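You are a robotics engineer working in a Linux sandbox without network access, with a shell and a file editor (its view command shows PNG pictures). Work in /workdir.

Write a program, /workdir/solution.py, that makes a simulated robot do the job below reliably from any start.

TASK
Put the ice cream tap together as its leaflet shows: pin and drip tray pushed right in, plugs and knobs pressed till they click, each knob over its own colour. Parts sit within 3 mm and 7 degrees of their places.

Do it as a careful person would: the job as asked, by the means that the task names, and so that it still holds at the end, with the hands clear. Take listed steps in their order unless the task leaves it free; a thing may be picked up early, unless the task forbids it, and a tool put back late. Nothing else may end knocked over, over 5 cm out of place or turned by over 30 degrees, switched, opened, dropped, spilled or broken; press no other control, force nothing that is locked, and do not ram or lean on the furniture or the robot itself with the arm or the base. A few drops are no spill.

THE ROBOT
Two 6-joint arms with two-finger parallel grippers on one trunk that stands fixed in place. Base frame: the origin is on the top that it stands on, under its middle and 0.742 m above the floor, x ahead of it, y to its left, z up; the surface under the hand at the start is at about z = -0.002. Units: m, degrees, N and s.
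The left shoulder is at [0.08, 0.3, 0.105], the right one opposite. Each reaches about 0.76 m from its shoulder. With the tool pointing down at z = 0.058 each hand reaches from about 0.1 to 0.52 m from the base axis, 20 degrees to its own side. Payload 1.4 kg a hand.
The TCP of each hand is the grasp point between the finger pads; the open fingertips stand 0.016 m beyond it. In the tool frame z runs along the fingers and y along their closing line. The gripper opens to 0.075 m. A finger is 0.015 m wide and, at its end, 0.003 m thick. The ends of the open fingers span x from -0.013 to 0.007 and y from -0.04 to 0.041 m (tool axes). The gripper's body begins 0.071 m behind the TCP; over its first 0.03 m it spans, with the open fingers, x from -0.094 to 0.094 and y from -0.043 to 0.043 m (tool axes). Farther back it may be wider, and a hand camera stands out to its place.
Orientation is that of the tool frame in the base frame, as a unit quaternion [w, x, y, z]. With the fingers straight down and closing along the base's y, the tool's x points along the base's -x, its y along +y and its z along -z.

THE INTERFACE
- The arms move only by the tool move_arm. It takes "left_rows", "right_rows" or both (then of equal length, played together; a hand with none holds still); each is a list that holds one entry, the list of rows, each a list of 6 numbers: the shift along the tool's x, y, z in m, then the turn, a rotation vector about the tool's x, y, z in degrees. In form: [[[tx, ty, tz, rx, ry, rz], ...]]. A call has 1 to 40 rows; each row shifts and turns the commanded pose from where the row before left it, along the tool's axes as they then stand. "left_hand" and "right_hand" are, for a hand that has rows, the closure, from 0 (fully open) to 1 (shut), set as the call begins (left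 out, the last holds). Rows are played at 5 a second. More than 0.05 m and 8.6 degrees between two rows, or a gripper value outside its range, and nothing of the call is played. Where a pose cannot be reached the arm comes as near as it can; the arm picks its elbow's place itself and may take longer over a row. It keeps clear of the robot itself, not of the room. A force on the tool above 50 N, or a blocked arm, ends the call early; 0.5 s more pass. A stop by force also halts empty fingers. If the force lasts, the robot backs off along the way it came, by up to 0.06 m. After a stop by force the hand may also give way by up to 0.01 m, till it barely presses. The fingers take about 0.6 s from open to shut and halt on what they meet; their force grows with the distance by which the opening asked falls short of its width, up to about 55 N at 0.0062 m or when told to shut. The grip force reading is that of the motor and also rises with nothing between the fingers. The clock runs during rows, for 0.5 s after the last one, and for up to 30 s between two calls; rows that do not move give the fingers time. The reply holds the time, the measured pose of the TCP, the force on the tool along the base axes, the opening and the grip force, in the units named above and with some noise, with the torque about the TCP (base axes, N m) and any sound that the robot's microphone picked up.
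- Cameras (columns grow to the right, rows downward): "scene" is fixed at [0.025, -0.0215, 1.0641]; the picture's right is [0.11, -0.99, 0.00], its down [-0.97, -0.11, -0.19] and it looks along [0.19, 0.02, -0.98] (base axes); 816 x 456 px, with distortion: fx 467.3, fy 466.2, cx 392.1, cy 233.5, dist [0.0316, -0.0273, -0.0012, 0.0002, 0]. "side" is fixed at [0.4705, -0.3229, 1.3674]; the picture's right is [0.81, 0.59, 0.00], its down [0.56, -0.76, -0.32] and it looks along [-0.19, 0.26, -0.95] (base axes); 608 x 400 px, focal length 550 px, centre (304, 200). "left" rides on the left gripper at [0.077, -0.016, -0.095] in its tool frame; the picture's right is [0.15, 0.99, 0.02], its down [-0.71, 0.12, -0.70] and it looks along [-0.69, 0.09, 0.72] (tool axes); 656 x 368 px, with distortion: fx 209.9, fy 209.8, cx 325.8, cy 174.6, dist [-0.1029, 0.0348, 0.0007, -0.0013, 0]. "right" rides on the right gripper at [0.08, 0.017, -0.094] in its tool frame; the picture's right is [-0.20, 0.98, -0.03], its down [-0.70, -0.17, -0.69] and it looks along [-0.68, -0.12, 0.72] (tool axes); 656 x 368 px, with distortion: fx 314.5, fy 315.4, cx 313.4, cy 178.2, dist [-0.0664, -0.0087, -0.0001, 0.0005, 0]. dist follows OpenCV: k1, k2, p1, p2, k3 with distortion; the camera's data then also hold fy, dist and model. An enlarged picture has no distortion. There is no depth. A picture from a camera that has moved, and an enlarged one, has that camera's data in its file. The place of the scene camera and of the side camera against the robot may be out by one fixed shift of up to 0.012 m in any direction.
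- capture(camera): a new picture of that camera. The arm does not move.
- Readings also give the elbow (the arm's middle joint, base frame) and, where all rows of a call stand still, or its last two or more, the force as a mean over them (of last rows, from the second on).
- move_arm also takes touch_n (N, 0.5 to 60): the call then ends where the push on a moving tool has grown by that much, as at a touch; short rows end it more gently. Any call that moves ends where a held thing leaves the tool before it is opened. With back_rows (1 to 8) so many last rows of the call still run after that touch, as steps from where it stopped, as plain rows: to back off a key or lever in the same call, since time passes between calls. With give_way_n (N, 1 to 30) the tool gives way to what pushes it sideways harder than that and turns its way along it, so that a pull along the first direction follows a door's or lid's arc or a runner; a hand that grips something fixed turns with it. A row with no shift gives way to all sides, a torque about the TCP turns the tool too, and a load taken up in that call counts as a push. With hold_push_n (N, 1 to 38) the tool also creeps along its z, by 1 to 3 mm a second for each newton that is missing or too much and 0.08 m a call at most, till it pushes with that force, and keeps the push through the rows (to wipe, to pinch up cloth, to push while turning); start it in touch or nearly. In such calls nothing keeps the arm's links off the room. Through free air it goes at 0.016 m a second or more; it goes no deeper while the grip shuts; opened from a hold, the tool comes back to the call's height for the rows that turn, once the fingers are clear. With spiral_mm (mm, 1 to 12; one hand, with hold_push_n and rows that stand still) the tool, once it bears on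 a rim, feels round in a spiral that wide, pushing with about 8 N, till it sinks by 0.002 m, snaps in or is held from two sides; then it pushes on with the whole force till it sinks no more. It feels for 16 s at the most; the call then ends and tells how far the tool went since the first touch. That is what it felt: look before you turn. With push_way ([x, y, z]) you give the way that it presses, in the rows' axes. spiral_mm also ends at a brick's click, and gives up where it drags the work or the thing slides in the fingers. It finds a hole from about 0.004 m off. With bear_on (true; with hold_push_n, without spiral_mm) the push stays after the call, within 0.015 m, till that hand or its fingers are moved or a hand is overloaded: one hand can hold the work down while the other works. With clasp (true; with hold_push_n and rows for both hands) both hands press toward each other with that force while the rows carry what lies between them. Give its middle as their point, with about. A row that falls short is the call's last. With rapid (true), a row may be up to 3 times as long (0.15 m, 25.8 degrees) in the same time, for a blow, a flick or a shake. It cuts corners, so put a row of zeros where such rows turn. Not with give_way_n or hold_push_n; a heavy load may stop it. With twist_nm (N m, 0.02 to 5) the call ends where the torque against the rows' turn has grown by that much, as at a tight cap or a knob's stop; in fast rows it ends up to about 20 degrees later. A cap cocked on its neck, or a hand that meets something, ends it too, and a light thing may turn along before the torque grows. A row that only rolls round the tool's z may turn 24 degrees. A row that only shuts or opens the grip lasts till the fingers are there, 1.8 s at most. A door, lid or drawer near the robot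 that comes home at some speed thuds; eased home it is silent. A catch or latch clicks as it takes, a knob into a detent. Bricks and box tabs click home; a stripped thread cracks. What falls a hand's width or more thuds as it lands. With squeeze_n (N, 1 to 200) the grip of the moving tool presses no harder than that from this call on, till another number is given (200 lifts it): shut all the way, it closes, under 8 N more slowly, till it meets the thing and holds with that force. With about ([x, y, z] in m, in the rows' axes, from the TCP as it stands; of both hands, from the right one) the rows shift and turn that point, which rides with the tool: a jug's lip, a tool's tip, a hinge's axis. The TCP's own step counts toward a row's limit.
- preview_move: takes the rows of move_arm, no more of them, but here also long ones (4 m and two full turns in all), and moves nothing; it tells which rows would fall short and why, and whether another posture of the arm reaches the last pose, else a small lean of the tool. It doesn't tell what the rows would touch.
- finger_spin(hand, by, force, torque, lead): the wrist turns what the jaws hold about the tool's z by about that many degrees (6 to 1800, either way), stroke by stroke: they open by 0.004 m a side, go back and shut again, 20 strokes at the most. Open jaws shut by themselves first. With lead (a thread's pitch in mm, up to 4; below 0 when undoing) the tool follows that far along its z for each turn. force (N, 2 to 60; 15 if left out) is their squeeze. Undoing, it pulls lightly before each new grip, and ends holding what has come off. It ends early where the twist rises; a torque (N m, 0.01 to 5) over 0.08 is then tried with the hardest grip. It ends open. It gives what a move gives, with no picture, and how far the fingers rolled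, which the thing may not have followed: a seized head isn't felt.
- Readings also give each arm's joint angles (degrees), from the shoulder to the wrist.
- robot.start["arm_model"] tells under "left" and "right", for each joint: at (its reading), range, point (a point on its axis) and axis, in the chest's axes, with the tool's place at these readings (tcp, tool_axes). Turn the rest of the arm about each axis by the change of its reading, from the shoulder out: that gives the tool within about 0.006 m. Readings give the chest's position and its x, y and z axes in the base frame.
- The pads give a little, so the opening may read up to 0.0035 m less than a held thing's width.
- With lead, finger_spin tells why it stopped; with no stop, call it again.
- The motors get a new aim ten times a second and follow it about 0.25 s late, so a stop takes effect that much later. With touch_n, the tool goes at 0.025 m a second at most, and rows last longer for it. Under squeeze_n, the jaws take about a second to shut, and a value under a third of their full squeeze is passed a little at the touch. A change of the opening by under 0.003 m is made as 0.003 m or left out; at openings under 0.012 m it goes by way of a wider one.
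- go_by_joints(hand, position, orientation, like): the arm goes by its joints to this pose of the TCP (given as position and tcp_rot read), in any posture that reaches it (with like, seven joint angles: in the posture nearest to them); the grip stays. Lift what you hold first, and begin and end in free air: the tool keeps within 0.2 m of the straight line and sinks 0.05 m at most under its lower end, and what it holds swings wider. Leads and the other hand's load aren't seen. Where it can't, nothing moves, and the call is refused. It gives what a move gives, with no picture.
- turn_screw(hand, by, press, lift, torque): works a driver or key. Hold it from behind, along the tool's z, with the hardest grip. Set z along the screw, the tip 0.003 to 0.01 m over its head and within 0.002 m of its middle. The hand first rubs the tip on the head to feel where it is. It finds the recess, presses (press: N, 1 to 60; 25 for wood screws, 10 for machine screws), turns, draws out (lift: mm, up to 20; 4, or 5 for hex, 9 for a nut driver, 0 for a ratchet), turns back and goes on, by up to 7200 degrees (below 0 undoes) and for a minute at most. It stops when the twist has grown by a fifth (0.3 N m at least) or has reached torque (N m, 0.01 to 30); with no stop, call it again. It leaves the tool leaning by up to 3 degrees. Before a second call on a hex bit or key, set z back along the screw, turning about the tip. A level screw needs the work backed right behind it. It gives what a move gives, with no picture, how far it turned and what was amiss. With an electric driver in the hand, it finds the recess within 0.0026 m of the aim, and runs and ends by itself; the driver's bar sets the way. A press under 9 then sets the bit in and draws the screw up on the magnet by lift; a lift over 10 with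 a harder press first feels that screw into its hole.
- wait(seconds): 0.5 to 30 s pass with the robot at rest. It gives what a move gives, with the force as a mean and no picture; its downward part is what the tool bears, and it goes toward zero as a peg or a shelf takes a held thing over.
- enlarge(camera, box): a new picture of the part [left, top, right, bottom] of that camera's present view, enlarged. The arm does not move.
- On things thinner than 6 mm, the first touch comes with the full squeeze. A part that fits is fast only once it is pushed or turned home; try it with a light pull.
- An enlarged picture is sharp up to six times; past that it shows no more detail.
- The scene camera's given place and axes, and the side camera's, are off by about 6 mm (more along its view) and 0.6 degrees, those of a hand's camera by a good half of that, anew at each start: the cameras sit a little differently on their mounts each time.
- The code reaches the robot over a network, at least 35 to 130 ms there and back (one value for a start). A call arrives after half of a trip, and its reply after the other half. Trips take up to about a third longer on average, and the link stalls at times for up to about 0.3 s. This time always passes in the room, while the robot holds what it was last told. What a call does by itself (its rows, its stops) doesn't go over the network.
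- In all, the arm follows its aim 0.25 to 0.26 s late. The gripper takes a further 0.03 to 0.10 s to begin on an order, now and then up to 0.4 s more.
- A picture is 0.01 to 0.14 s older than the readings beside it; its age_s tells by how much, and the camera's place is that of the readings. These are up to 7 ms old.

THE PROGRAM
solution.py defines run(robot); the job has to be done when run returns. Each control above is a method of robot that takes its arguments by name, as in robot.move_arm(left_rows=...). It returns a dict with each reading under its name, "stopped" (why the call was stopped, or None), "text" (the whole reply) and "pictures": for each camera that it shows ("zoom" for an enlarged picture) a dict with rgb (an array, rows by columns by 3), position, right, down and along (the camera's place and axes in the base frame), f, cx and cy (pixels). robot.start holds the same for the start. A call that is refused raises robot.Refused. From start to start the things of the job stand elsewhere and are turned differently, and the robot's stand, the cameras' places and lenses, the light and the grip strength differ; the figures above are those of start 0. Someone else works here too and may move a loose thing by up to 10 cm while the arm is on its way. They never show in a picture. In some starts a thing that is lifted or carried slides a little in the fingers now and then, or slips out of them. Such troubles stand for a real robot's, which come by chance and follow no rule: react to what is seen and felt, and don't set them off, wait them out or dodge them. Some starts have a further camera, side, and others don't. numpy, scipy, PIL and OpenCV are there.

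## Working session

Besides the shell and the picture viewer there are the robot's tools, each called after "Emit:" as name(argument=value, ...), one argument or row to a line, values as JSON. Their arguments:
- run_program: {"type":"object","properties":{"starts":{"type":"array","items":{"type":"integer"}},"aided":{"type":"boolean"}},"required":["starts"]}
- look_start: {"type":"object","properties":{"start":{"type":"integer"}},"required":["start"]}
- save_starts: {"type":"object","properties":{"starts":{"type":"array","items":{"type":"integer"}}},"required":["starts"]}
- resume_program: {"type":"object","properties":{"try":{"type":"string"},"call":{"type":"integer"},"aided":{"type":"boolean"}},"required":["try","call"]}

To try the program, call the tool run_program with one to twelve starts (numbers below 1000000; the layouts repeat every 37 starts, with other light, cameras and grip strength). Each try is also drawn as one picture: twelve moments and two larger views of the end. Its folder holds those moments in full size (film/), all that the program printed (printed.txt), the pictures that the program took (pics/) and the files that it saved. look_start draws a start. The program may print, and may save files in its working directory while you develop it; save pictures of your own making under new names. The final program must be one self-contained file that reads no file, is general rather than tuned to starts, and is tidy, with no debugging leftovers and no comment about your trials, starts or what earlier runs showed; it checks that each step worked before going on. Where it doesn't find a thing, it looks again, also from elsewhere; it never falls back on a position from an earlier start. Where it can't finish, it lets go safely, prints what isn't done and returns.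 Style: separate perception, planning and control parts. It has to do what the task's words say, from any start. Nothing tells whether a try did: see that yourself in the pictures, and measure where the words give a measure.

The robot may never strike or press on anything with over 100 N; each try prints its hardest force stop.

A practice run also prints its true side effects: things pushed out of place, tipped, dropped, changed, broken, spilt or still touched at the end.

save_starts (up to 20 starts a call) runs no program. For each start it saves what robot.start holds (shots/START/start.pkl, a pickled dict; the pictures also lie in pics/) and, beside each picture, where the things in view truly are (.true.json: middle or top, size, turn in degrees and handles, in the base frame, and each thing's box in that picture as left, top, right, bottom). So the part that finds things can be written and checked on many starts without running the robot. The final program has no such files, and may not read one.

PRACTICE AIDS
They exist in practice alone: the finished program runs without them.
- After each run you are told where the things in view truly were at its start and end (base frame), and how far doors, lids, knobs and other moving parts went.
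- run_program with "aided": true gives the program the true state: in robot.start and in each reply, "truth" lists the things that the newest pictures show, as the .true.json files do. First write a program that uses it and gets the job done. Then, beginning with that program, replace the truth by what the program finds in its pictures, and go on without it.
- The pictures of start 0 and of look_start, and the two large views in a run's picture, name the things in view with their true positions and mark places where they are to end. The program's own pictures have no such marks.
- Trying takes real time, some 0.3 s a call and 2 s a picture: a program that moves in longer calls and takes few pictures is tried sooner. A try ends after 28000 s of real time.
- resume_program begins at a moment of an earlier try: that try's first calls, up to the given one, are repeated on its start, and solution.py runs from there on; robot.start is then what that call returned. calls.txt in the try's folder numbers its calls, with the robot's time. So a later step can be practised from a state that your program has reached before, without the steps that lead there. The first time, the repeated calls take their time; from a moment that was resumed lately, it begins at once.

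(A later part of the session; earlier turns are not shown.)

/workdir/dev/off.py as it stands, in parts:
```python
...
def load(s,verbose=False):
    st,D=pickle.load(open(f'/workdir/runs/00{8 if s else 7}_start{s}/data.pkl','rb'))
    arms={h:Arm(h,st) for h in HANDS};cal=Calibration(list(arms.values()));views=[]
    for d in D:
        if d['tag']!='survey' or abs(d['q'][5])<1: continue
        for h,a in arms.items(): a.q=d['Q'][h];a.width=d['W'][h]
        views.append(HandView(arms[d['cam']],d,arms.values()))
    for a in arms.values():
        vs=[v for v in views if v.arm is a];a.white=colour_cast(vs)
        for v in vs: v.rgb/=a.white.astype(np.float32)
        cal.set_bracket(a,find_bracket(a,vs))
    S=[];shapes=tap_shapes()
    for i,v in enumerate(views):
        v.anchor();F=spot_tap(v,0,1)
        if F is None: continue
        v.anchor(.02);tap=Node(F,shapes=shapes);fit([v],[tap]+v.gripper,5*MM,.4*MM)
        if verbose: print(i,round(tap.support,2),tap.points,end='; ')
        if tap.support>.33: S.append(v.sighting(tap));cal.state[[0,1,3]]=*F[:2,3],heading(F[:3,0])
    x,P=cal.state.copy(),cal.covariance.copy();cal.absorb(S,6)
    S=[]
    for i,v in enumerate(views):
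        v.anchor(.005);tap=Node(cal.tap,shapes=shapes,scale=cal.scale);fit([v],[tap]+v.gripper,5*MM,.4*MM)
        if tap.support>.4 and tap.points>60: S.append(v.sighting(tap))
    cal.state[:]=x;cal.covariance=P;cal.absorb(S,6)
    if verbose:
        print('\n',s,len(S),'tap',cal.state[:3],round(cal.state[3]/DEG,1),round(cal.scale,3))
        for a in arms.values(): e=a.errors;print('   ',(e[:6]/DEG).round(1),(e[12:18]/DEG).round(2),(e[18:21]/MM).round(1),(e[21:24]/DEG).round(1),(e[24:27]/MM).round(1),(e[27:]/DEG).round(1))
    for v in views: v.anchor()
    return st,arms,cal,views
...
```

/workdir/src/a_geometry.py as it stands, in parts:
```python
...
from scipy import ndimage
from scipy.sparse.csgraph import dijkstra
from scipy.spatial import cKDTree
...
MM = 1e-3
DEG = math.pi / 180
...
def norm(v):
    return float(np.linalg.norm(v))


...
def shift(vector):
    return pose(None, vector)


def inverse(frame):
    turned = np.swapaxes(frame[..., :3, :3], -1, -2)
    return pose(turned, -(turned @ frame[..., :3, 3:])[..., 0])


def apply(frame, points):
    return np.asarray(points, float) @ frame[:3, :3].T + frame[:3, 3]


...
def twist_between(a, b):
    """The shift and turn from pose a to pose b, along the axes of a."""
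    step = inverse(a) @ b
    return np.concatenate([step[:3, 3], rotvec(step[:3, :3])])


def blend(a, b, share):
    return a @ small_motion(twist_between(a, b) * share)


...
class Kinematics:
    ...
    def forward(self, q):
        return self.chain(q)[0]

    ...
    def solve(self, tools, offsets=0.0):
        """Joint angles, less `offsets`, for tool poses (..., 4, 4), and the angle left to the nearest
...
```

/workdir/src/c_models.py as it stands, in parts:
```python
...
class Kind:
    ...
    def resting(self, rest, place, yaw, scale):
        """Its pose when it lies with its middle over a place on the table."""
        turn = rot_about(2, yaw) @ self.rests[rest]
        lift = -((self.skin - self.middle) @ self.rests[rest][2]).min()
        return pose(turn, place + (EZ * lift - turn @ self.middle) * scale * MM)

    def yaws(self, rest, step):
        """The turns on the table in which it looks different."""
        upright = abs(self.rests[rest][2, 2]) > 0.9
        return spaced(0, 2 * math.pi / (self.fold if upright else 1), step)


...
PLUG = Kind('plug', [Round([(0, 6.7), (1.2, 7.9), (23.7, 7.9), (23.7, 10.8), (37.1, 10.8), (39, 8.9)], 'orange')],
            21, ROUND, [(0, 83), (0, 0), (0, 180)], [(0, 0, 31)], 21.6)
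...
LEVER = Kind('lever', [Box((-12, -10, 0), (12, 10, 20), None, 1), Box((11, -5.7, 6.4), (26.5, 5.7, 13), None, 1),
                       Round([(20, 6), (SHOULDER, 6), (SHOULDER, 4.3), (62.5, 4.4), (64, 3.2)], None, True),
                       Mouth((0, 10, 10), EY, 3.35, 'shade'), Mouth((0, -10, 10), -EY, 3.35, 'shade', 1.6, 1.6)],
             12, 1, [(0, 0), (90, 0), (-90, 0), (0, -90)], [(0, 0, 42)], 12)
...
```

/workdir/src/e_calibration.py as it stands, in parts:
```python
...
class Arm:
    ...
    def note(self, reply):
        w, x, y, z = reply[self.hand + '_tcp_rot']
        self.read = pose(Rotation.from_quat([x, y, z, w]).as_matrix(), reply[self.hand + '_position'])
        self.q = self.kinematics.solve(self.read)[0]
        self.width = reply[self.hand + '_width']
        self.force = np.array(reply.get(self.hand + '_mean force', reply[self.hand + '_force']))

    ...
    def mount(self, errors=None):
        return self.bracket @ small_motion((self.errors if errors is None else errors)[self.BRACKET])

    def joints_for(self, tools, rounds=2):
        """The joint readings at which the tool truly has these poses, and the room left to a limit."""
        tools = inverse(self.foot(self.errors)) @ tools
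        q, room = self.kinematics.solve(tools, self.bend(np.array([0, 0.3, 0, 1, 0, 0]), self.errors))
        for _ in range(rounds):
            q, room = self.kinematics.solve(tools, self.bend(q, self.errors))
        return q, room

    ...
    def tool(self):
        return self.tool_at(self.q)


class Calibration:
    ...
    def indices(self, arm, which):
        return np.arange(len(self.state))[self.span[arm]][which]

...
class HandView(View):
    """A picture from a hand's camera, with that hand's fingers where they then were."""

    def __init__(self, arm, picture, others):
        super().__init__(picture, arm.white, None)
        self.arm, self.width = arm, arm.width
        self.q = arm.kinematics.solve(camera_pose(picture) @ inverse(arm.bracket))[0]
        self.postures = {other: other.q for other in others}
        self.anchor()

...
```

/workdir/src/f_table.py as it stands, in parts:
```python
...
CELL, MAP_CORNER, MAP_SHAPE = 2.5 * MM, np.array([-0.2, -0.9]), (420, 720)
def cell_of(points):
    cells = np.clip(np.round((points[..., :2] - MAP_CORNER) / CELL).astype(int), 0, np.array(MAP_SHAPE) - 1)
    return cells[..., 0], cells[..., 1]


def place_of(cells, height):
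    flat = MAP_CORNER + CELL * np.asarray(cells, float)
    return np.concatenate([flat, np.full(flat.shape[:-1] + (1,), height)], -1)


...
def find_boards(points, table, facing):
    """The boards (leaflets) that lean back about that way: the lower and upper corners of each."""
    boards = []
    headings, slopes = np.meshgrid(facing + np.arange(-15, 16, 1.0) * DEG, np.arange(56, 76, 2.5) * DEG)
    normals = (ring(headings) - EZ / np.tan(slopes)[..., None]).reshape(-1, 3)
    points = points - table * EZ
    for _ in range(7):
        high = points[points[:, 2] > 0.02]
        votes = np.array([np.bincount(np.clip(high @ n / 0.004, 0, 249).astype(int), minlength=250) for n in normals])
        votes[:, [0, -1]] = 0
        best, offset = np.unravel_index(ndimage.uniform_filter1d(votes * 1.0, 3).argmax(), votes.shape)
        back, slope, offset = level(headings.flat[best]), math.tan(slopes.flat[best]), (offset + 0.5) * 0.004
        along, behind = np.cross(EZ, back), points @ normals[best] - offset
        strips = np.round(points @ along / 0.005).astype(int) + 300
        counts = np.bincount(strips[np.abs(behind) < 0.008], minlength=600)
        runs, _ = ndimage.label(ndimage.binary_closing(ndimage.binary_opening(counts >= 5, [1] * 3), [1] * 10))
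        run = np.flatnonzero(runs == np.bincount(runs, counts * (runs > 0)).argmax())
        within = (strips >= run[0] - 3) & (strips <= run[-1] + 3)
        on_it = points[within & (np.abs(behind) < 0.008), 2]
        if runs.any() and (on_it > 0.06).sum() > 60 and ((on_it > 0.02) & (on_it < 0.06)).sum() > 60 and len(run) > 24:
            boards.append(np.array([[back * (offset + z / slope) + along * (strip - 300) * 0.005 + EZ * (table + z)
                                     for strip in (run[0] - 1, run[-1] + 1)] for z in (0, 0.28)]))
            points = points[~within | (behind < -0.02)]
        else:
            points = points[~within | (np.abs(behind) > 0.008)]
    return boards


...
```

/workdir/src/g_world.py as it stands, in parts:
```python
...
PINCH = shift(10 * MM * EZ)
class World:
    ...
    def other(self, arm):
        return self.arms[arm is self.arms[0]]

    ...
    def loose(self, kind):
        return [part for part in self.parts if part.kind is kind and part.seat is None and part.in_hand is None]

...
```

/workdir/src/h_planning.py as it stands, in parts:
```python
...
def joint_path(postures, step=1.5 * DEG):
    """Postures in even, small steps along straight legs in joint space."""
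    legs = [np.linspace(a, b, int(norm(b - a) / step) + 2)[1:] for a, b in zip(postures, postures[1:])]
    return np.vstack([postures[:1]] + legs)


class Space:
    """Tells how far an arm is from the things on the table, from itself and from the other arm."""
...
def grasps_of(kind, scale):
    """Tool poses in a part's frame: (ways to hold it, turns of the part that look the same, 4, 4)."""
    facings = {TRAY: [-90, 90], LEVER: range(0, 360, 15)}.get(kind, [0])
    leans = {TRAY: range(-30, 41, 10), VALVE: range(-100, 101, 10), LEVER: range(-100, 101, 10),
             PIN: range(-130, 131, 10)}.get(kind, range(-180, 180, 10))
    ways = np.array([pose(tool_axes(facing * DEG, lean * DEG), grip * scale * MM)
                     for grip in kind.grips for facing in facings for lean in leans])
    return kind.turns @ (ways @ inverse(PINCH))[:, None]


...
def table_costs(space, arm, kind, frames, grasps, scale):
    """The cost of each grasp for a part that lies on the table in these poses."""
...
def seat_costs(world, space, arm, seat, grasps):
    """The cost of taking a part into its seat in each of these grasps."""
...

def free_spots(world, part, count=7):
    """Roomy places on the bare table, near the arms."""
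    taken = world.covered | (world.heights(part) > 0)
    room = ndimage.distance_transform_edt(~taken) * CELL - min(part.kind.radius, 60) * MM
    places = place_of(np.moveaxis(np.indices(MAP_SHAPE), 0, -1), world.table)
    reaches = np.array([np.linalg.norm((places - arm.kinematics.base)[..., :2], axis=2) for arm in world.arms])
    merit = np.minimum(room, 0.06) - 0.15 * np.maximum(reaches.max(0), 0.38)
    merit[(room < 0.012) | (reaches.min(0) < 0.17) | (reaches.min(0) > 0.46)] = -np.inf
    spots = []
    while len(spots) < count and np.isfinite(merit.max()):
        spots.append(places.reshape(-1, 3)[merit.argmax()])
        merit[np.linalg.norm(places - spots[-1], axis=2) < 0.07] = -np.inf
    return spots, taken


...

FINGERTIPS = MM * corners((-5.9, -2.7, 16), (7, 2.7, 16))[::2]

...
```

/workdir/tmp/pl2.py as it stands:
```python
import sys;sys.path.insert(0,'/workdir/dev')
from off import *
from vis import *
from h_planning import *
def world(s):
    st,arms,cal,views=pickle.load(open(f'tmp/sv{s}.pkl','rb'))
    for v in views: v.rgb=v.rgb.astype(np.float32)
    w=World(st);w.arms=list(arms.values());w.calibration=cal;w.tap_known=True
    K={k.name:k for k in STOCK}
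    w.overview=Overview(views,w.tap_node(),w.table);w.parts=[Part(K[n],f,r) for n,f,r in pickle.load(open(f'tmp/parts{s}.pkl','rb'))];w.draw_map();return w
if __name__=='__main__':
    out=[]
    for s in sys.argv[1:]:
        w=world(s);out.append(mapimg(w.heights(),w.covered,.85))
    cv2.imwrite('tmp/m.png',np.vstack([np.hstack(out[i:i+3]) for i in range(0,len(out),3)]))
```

View /workdir/tmp/m.png

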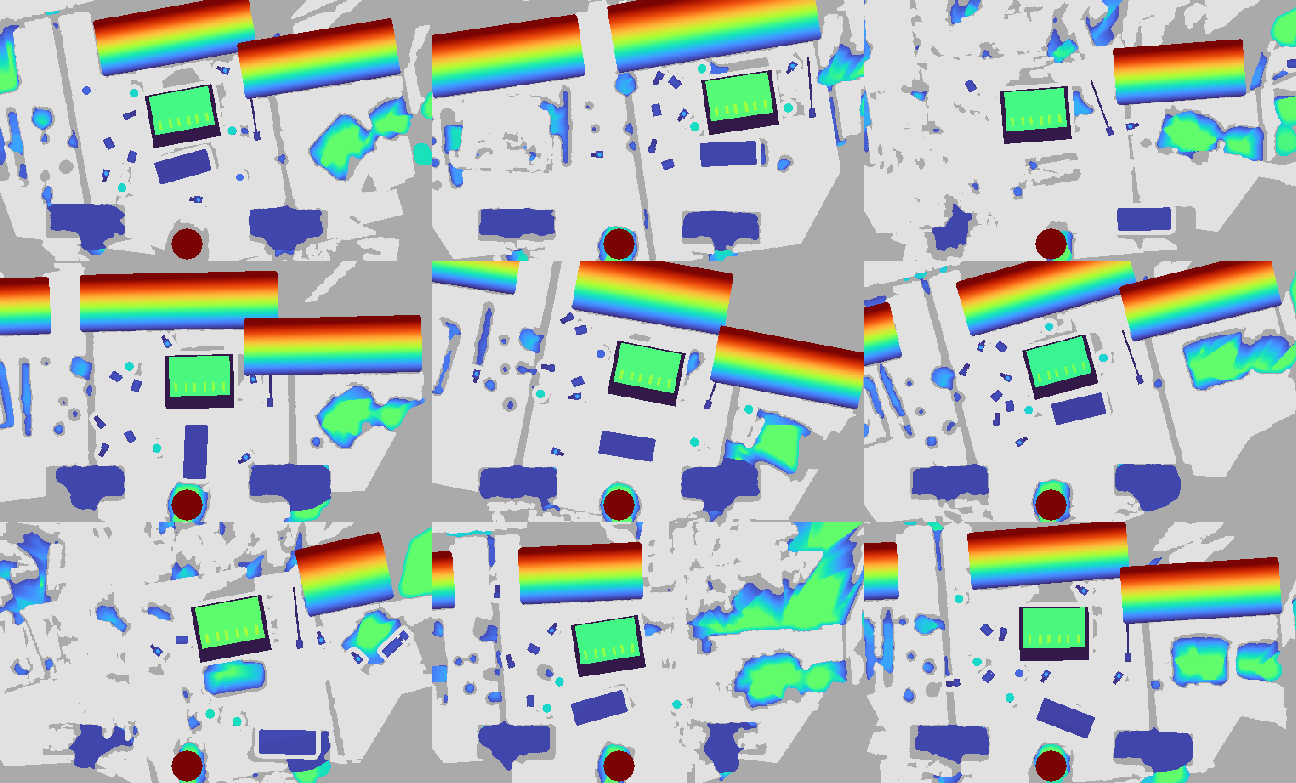

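```bash
cd /workdir && python3 - <<'EOF'
p='src/f_table.py';s=open(p).read()
s=s.replace("counts = np.bincount(strips[np.abs(behind) < 0.008], minlength=600)","counts = np.bincount(strips[(np.abs(behind) < 0.008) & (points[:, 2] > 0.035)], minlength=600)")
s=s.replace("binary_opening(counts >= 5, [1] * 3), [1] * 10)","binary_opening(counts >= 5, [1] * 2), [1] * 10)")
open(p,'w').write(s)

p='src/h_planning.py';s=open(p).read()
a=s.index('def free_spots(');b=s.index('FINGERTIPS = ')
s=s[:a]+'''def stopovers(world, space, kind, count=6):
    """Poses in which a part may be put down on roomy, bare places near the arms, with the risk of each."""
    taken = world.covered | (space.heights > 0)
    room = ndimage.distance_transform_edt(~taken) * CELL - min(kind.radius, 30) * MM
    places = place_of(np.moveaxis(np.indices(MAP_SHAPE), 0, -1), world.table)
    reaches = np.array([np.linalg.norm((places - arm.kinematics.base)[..., :2], axis=2) for arm in world.arms])
    merit = np.minimum(room, 0.06) - 0.15 * np.maximum(reaches.max(0), 0.38)
    merit[(room < 0.01) | (reaches.min(0) < 0.17) | (reaches.min(0) > 0.46)] = -np.inf
    options = []
    while count and np.isfinite(merit.max()):
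        spot = places.reshape(-1, 3)[merit.argmax()]
        merit[np.linalg.norm(places - spot, axis=2) < 0.07] = -np.inf
        poses = [(kind.resting(rest, spot, yaw, world.scale), 2.0 * (kind is PLUG and rest == 1))
                 for rest in range(1 if kind is LEVER else len(kind.rests)) for yaw in kind.yaws(rest, 36 * DEG)]
        poses = [option for option in poses if not taken[cell_of(apply(option[0], kind.cover * world.scale * MM))].any()]
        options, count = options + poses, count - bool(poses)
    return options


class Transfer:
    """One pick and where it leads: to a seat, or first to a pose on the table to be grasped afresh."""

    def __init__(self, cost, part, seat, arm, grasp, stopover):
        self.cost, self.part, self.seat, self.arm, self.grasp, self.stopover = cost, part, seat, arm, grasp, stopover


def plan_transfers(world, seats, detour):
    """For seats of one kind, the first moves of the best ways to fill them. A stopover costs `detour`."""
    kind, scale, space = seats[0].kind, world.scale, Space(world)
    grasps, parts = grasps_of(kind, scale), world.loose(kind)
    picks = np.array([[table_costs(Space(world, part), arm, kind, part.frame, grasps, scale) for arm in world.arms]
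                      for part in parts])
    onward = np.array([[[seat_costs(world, space, arm, seat, grasps).min(1)] for arm in world.arms] for seat in seats])
    stops = [None]

    def best_transfers():
        totals = picks.min(3)[:, None, :, None] + onward
        transfers = []
        for i, j in zip(*linear_sum_assignment(np.minimum(totals.min((2, 3, 4)), 99))):
            hand, stop, way = np.unravel_index(totals[i, j].argmin(), totals.shape[2:])
            grasp = grasps[way, picks[i, hand, way].argmin()]
            transfers.append(Transfer(totals[i, j].min(), parts[i], seats[j], world.arms[hand], grasp, stops[stop]))
        return transfers

    options = stopovers(world, space, kind) if max(t.cost for t in best_transfers()) > detour + 2 else []
    if options:
        stops += [frame for frame, _ in options]
        tolls = detour + np.array([risk for _, risk in options])
        there = np.array([table_costs(space, arm, kind, np.array(stops[1:]), grasps, scale).min(2) for arm in world.arms])
        left = tolls + (there + onward).min((1, 3))
        again = (there + left[:, None, :, None]).min(2, keepdims=True)
        left = np.minimum(left, tolls + (there + again).min((1, 3)))
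        onward = np.concatenate([onward, there + left[:, None, :, None]], 2)
    return [transfer for transfer in best_transfers() if np.isfinite(transfer.cost)]


'''+s[b:]
s=s.replace("LEVER: range(-100, 101, 10),\n","LEVER: range(-90, 91, 15),\n")
open(p,'w').write(s)
p='src/a_geometry.py';s=open(p).read()
s=s.replace("from scipy.sparse","from scipy.optimize import linear_sum_assignment\nfrom scipy.sparse")
open(p,'w').write(s)
EOF
cat > src/i_control.py <<'EOF'
from h_planning import *

# ======================================================================================
# Control: one arm
# ======================================================================================


class Setback(Exception):
    """A step did not work out; the bench has to be looked over before going on."""


class Driver:
    """Moves one arm. The arm trails the pose that it is told (its aim), so small moves are made by
    shifting the aim by what the readings still lack."""

    def __init__(self, robot, world, arm):
        self.robot, self.world, self.arm, self.aim = robot, world, arm, arm.read

    @property
    def aimed(self):
        return self.arm.kinematics.solve(self.aim)[0]

    def send(self, poses, width=None):
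        """Plays these poses as rows, and one more that stands still."""
        hand, poses = self.arm.hand, list(poses) + [poses[-1]]
        for first in range(0, len(poses), 40):
            batch = poses[first:first + 40]
            rows = [(twist_between(a, b) / [1, 1, 1, DEG, DEG, DEG]).tolist() for a, b in zip([self.aim] + batch, batch)]
            options = {hand + '_rows': [rows]}
            if width is not None and first == 0:
                options[hand + '_hand'] = float(np.clip(1 - width / 0.075, 0, 1))
            reply = self.robot.move_arm(**options)
            self.world.note(reply)
            self.aim = batch[-1]
            if reply['stopped']:
                self.aim = self.arm.read
                raise Setback('the %s arm was stopped: %s' % (hand, reply['stopped']))
        return reply

    def follow(self, postures, width=None):
        """Goes through these postures, slowly at both ends."""
        poses = self.arm.kinematics.forward(joint_path(np.vstack([self.aimed, postures]), 0.5 * DEG))
        steps = np.array([twist_between(a, b) for a, b in zip(poses, poses[1:])])
        rows = np.cumsum(np.maximum(np.linalg.norm(steps[:, :3], axis=1) / 0.042,
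                                    np.linalg.norm(steps[:, 3:], axis=1) / (7.3 * DEG)))
        marks = [0.0]
        while marks[-1] < rows[-1]:
            marks.append(marks[-1] + min(1.0, 0.25 + 0.3 * min(marks[-1], rows[-1] - marks[-1])))
        self.send(poses[np.searchsorted(rows, marks[1:], 'right')], width)

    def grip(self, width):
        self.send([self.aim] * 4, width)

    def nudge(self, tool, gain=1.0):
        """Shifts the aim by what the joints lack to this pose of the tool."""
        lack = self.arm.joints_for(tool)[0] - self.arm.q
        self.follow([np.clip(self.aimed + gain * lack, self.arm.kinematics.low, self.arm.kinematics.high)])

    def settle(self, tool, tolerance, point=PINCH[:3, 3], tries=7):
        """Nudges till a point that rides with the tool is where this pose has it."""
        for _ in range(tries):
            now = self.arm.tool
            if norm(apply(now, point) - apply(tool, point)) + 0.02 * norm(twist_between(now, tool)[3:]) < tolerance:
                break
            self.nudge(tool)
        return norm(apply(self.arm.tool, point) - apply(tool, point))

    def glide(self, tool, step):
        """Goes straight to a pose in free air, and corrects the way at each step."""
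        start = self.arm.tool
        count = math.ceil(norm(tool[:3, 3] - start[:3, 3]) / step)
        for k in range(count):
            self.nudge(blend(start, tool, (k + 1) / count))

    def feed(self, tool, way, marks, most=12.0):
        """Goes on along a line through a pose, from mark to mark. Where that takes a push of more
        than `most`, or the tool stays behind, it stops. Tells how far the tool got."""
        force, lag, reached = self.arm.force, (self.aim - self.arm.read)[:3, 3], 0.0
        for before, mark in zip([0.0] + list(marks), marks):
            self.nudge(shift(way * min(mark, reached + 1.5 * (mark - before))) @ tool)
            reached = (self.arm.tool - tool)[:3, 3] @ way
            push, behind = (force - self.arm.force) @ way, ((self.aim - self.arm.read)[:3, 3] - lag) @ way
            log('  feed %.1f reached %.1f push %.1f behind %.1f off' % (mark / MM, reached / MM, push, behind / MM), (twist_between(shift(way * reached) @ tool, self.arm.tool) / [MM, MM, MM, DEG, DEG, DEG]).round(1))  # DEV
            if push > most or behind > 0.016:
                break
        return reached

    def shift_aim(self, move, rows=1):
        return self.send([shift(move * (k + 1) / rows) @ self.aim for k in range(rows)])

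    def relax(self, lag):
        """Takes the aim back to the given lag of the joints, so that the hand presses on nothing."""
        self.follow([self.arm.q + lag])

    def look(self, points=None):
        """A picture of these points, or of the wide field ahead of the fingers."""
        lens = self.arm.lens
        size, centre = np.array(np.shape(lens['rgb'])[1::-1]), np.array([lens['cx'], lens['cy']])
        if points is None:
            half = min(size[0] / 2, 1.1 * lens['f']) * size / size[0]
            middle = centre - [0, 0.33 * lens['f']]
        else:
            local = apply(inverse(self.arm.tool @ self.arm.mount()), points)
            flat = np.clip(local[:, :2] / np.maximum(local[:, 2:], 0.02), -1.2, 1.2)
            square = (flat ** 2).sum(1, keepdims=True)
            pixels = np.clip(centre + lens['f'] * flat * (1 + square * (lens['dist'][0] + square * lens['dist'][1])), 0, size)
            half, middle = np.maximum(np.ptp(pixels, axis=0) / 2, 56), (pixels.min(0) + pixels.max(0)) / 2
        middle = np.clip(middle, half, size - half)
        picture = self.robot.enlarge(camera=self.arm.hand, box=[int(v) for v in (*(middle - half), *(middle + half))])
        return HandView(self.arm, picture['pictures']['zoom'])
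EOF
python3 - <<'EOF'
p='/workdir/src/e_calibration.py';s=open(p).read()
s=s.replace("def __init__(self, arm, picture, others):","def __init__(self, arm, picture):").replace("        self.postures = {other: other.q for other in others}\n","")
open(p,'w').write(s)
p='/workdir/dev/off.py';s=open(p).read()
s=s.replace("d,arms.values()))","d))")
open(p,'w').write(s)
EOF
export OMP_NUM_THREADS=1; python3 -c "
import sys;sys.path.insert(0,'tmp')
from pl2 import *
for s in (0,2,3,5,9,14,16,17,19):
    w=world(s);print(s,end=' ')
    for b in w.overview.boards: print(apply(inverse(w.calibration.tap),b[0])[:,:2].ravel().round(2),end=' ')
    print()
"
```

```text
0 [ 0.14 -0.23  0.14  0.22] [-0.   -0.49  0.   -0.24] 
2 [ 0.14 -0.23  0.14  0.29] [ 0.   -0.65  0.   -0.23] [0.14 0.44 0.13 0.87] 
3 [ 0.14 -0.22  0.13  0.25] [ 0.   -0.53  0.   -0.24] [0.14 0.44 0.13 0.89] 
5 [ 0.15 -0.22  0.14  0.23] [-0.   -0.67  0.01 -0.24] [0.14 0.45 0.14 0.61] 
9 [ 0.15 -0.22  0.12  0.24] [ 0.04 -0.65  0.02 -0.23] [0.1  0.49 0.09 0.7 ] 
14 [ 0.15 -0.23  0.14  0.22] [ 0.01 -0.65  0.01 -0.23] [0.13 0.43 0.12 0.77] 
16 [ 0.15 -0.19  0.09  0.25] [ 0.02 -0.58  0.01 -0.24] [0.13 0.45 0.11 0.76] 
17 [ 0.13 -0.23  0.15  0.3 ] [0.17 0.44 0.19 0.87] [-0.04 -0.53 -0.01 -0.23] 
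19 [0.13 0.44 0.13 0.88] [ 0.13 -0.16  0.13  0.31] 
```

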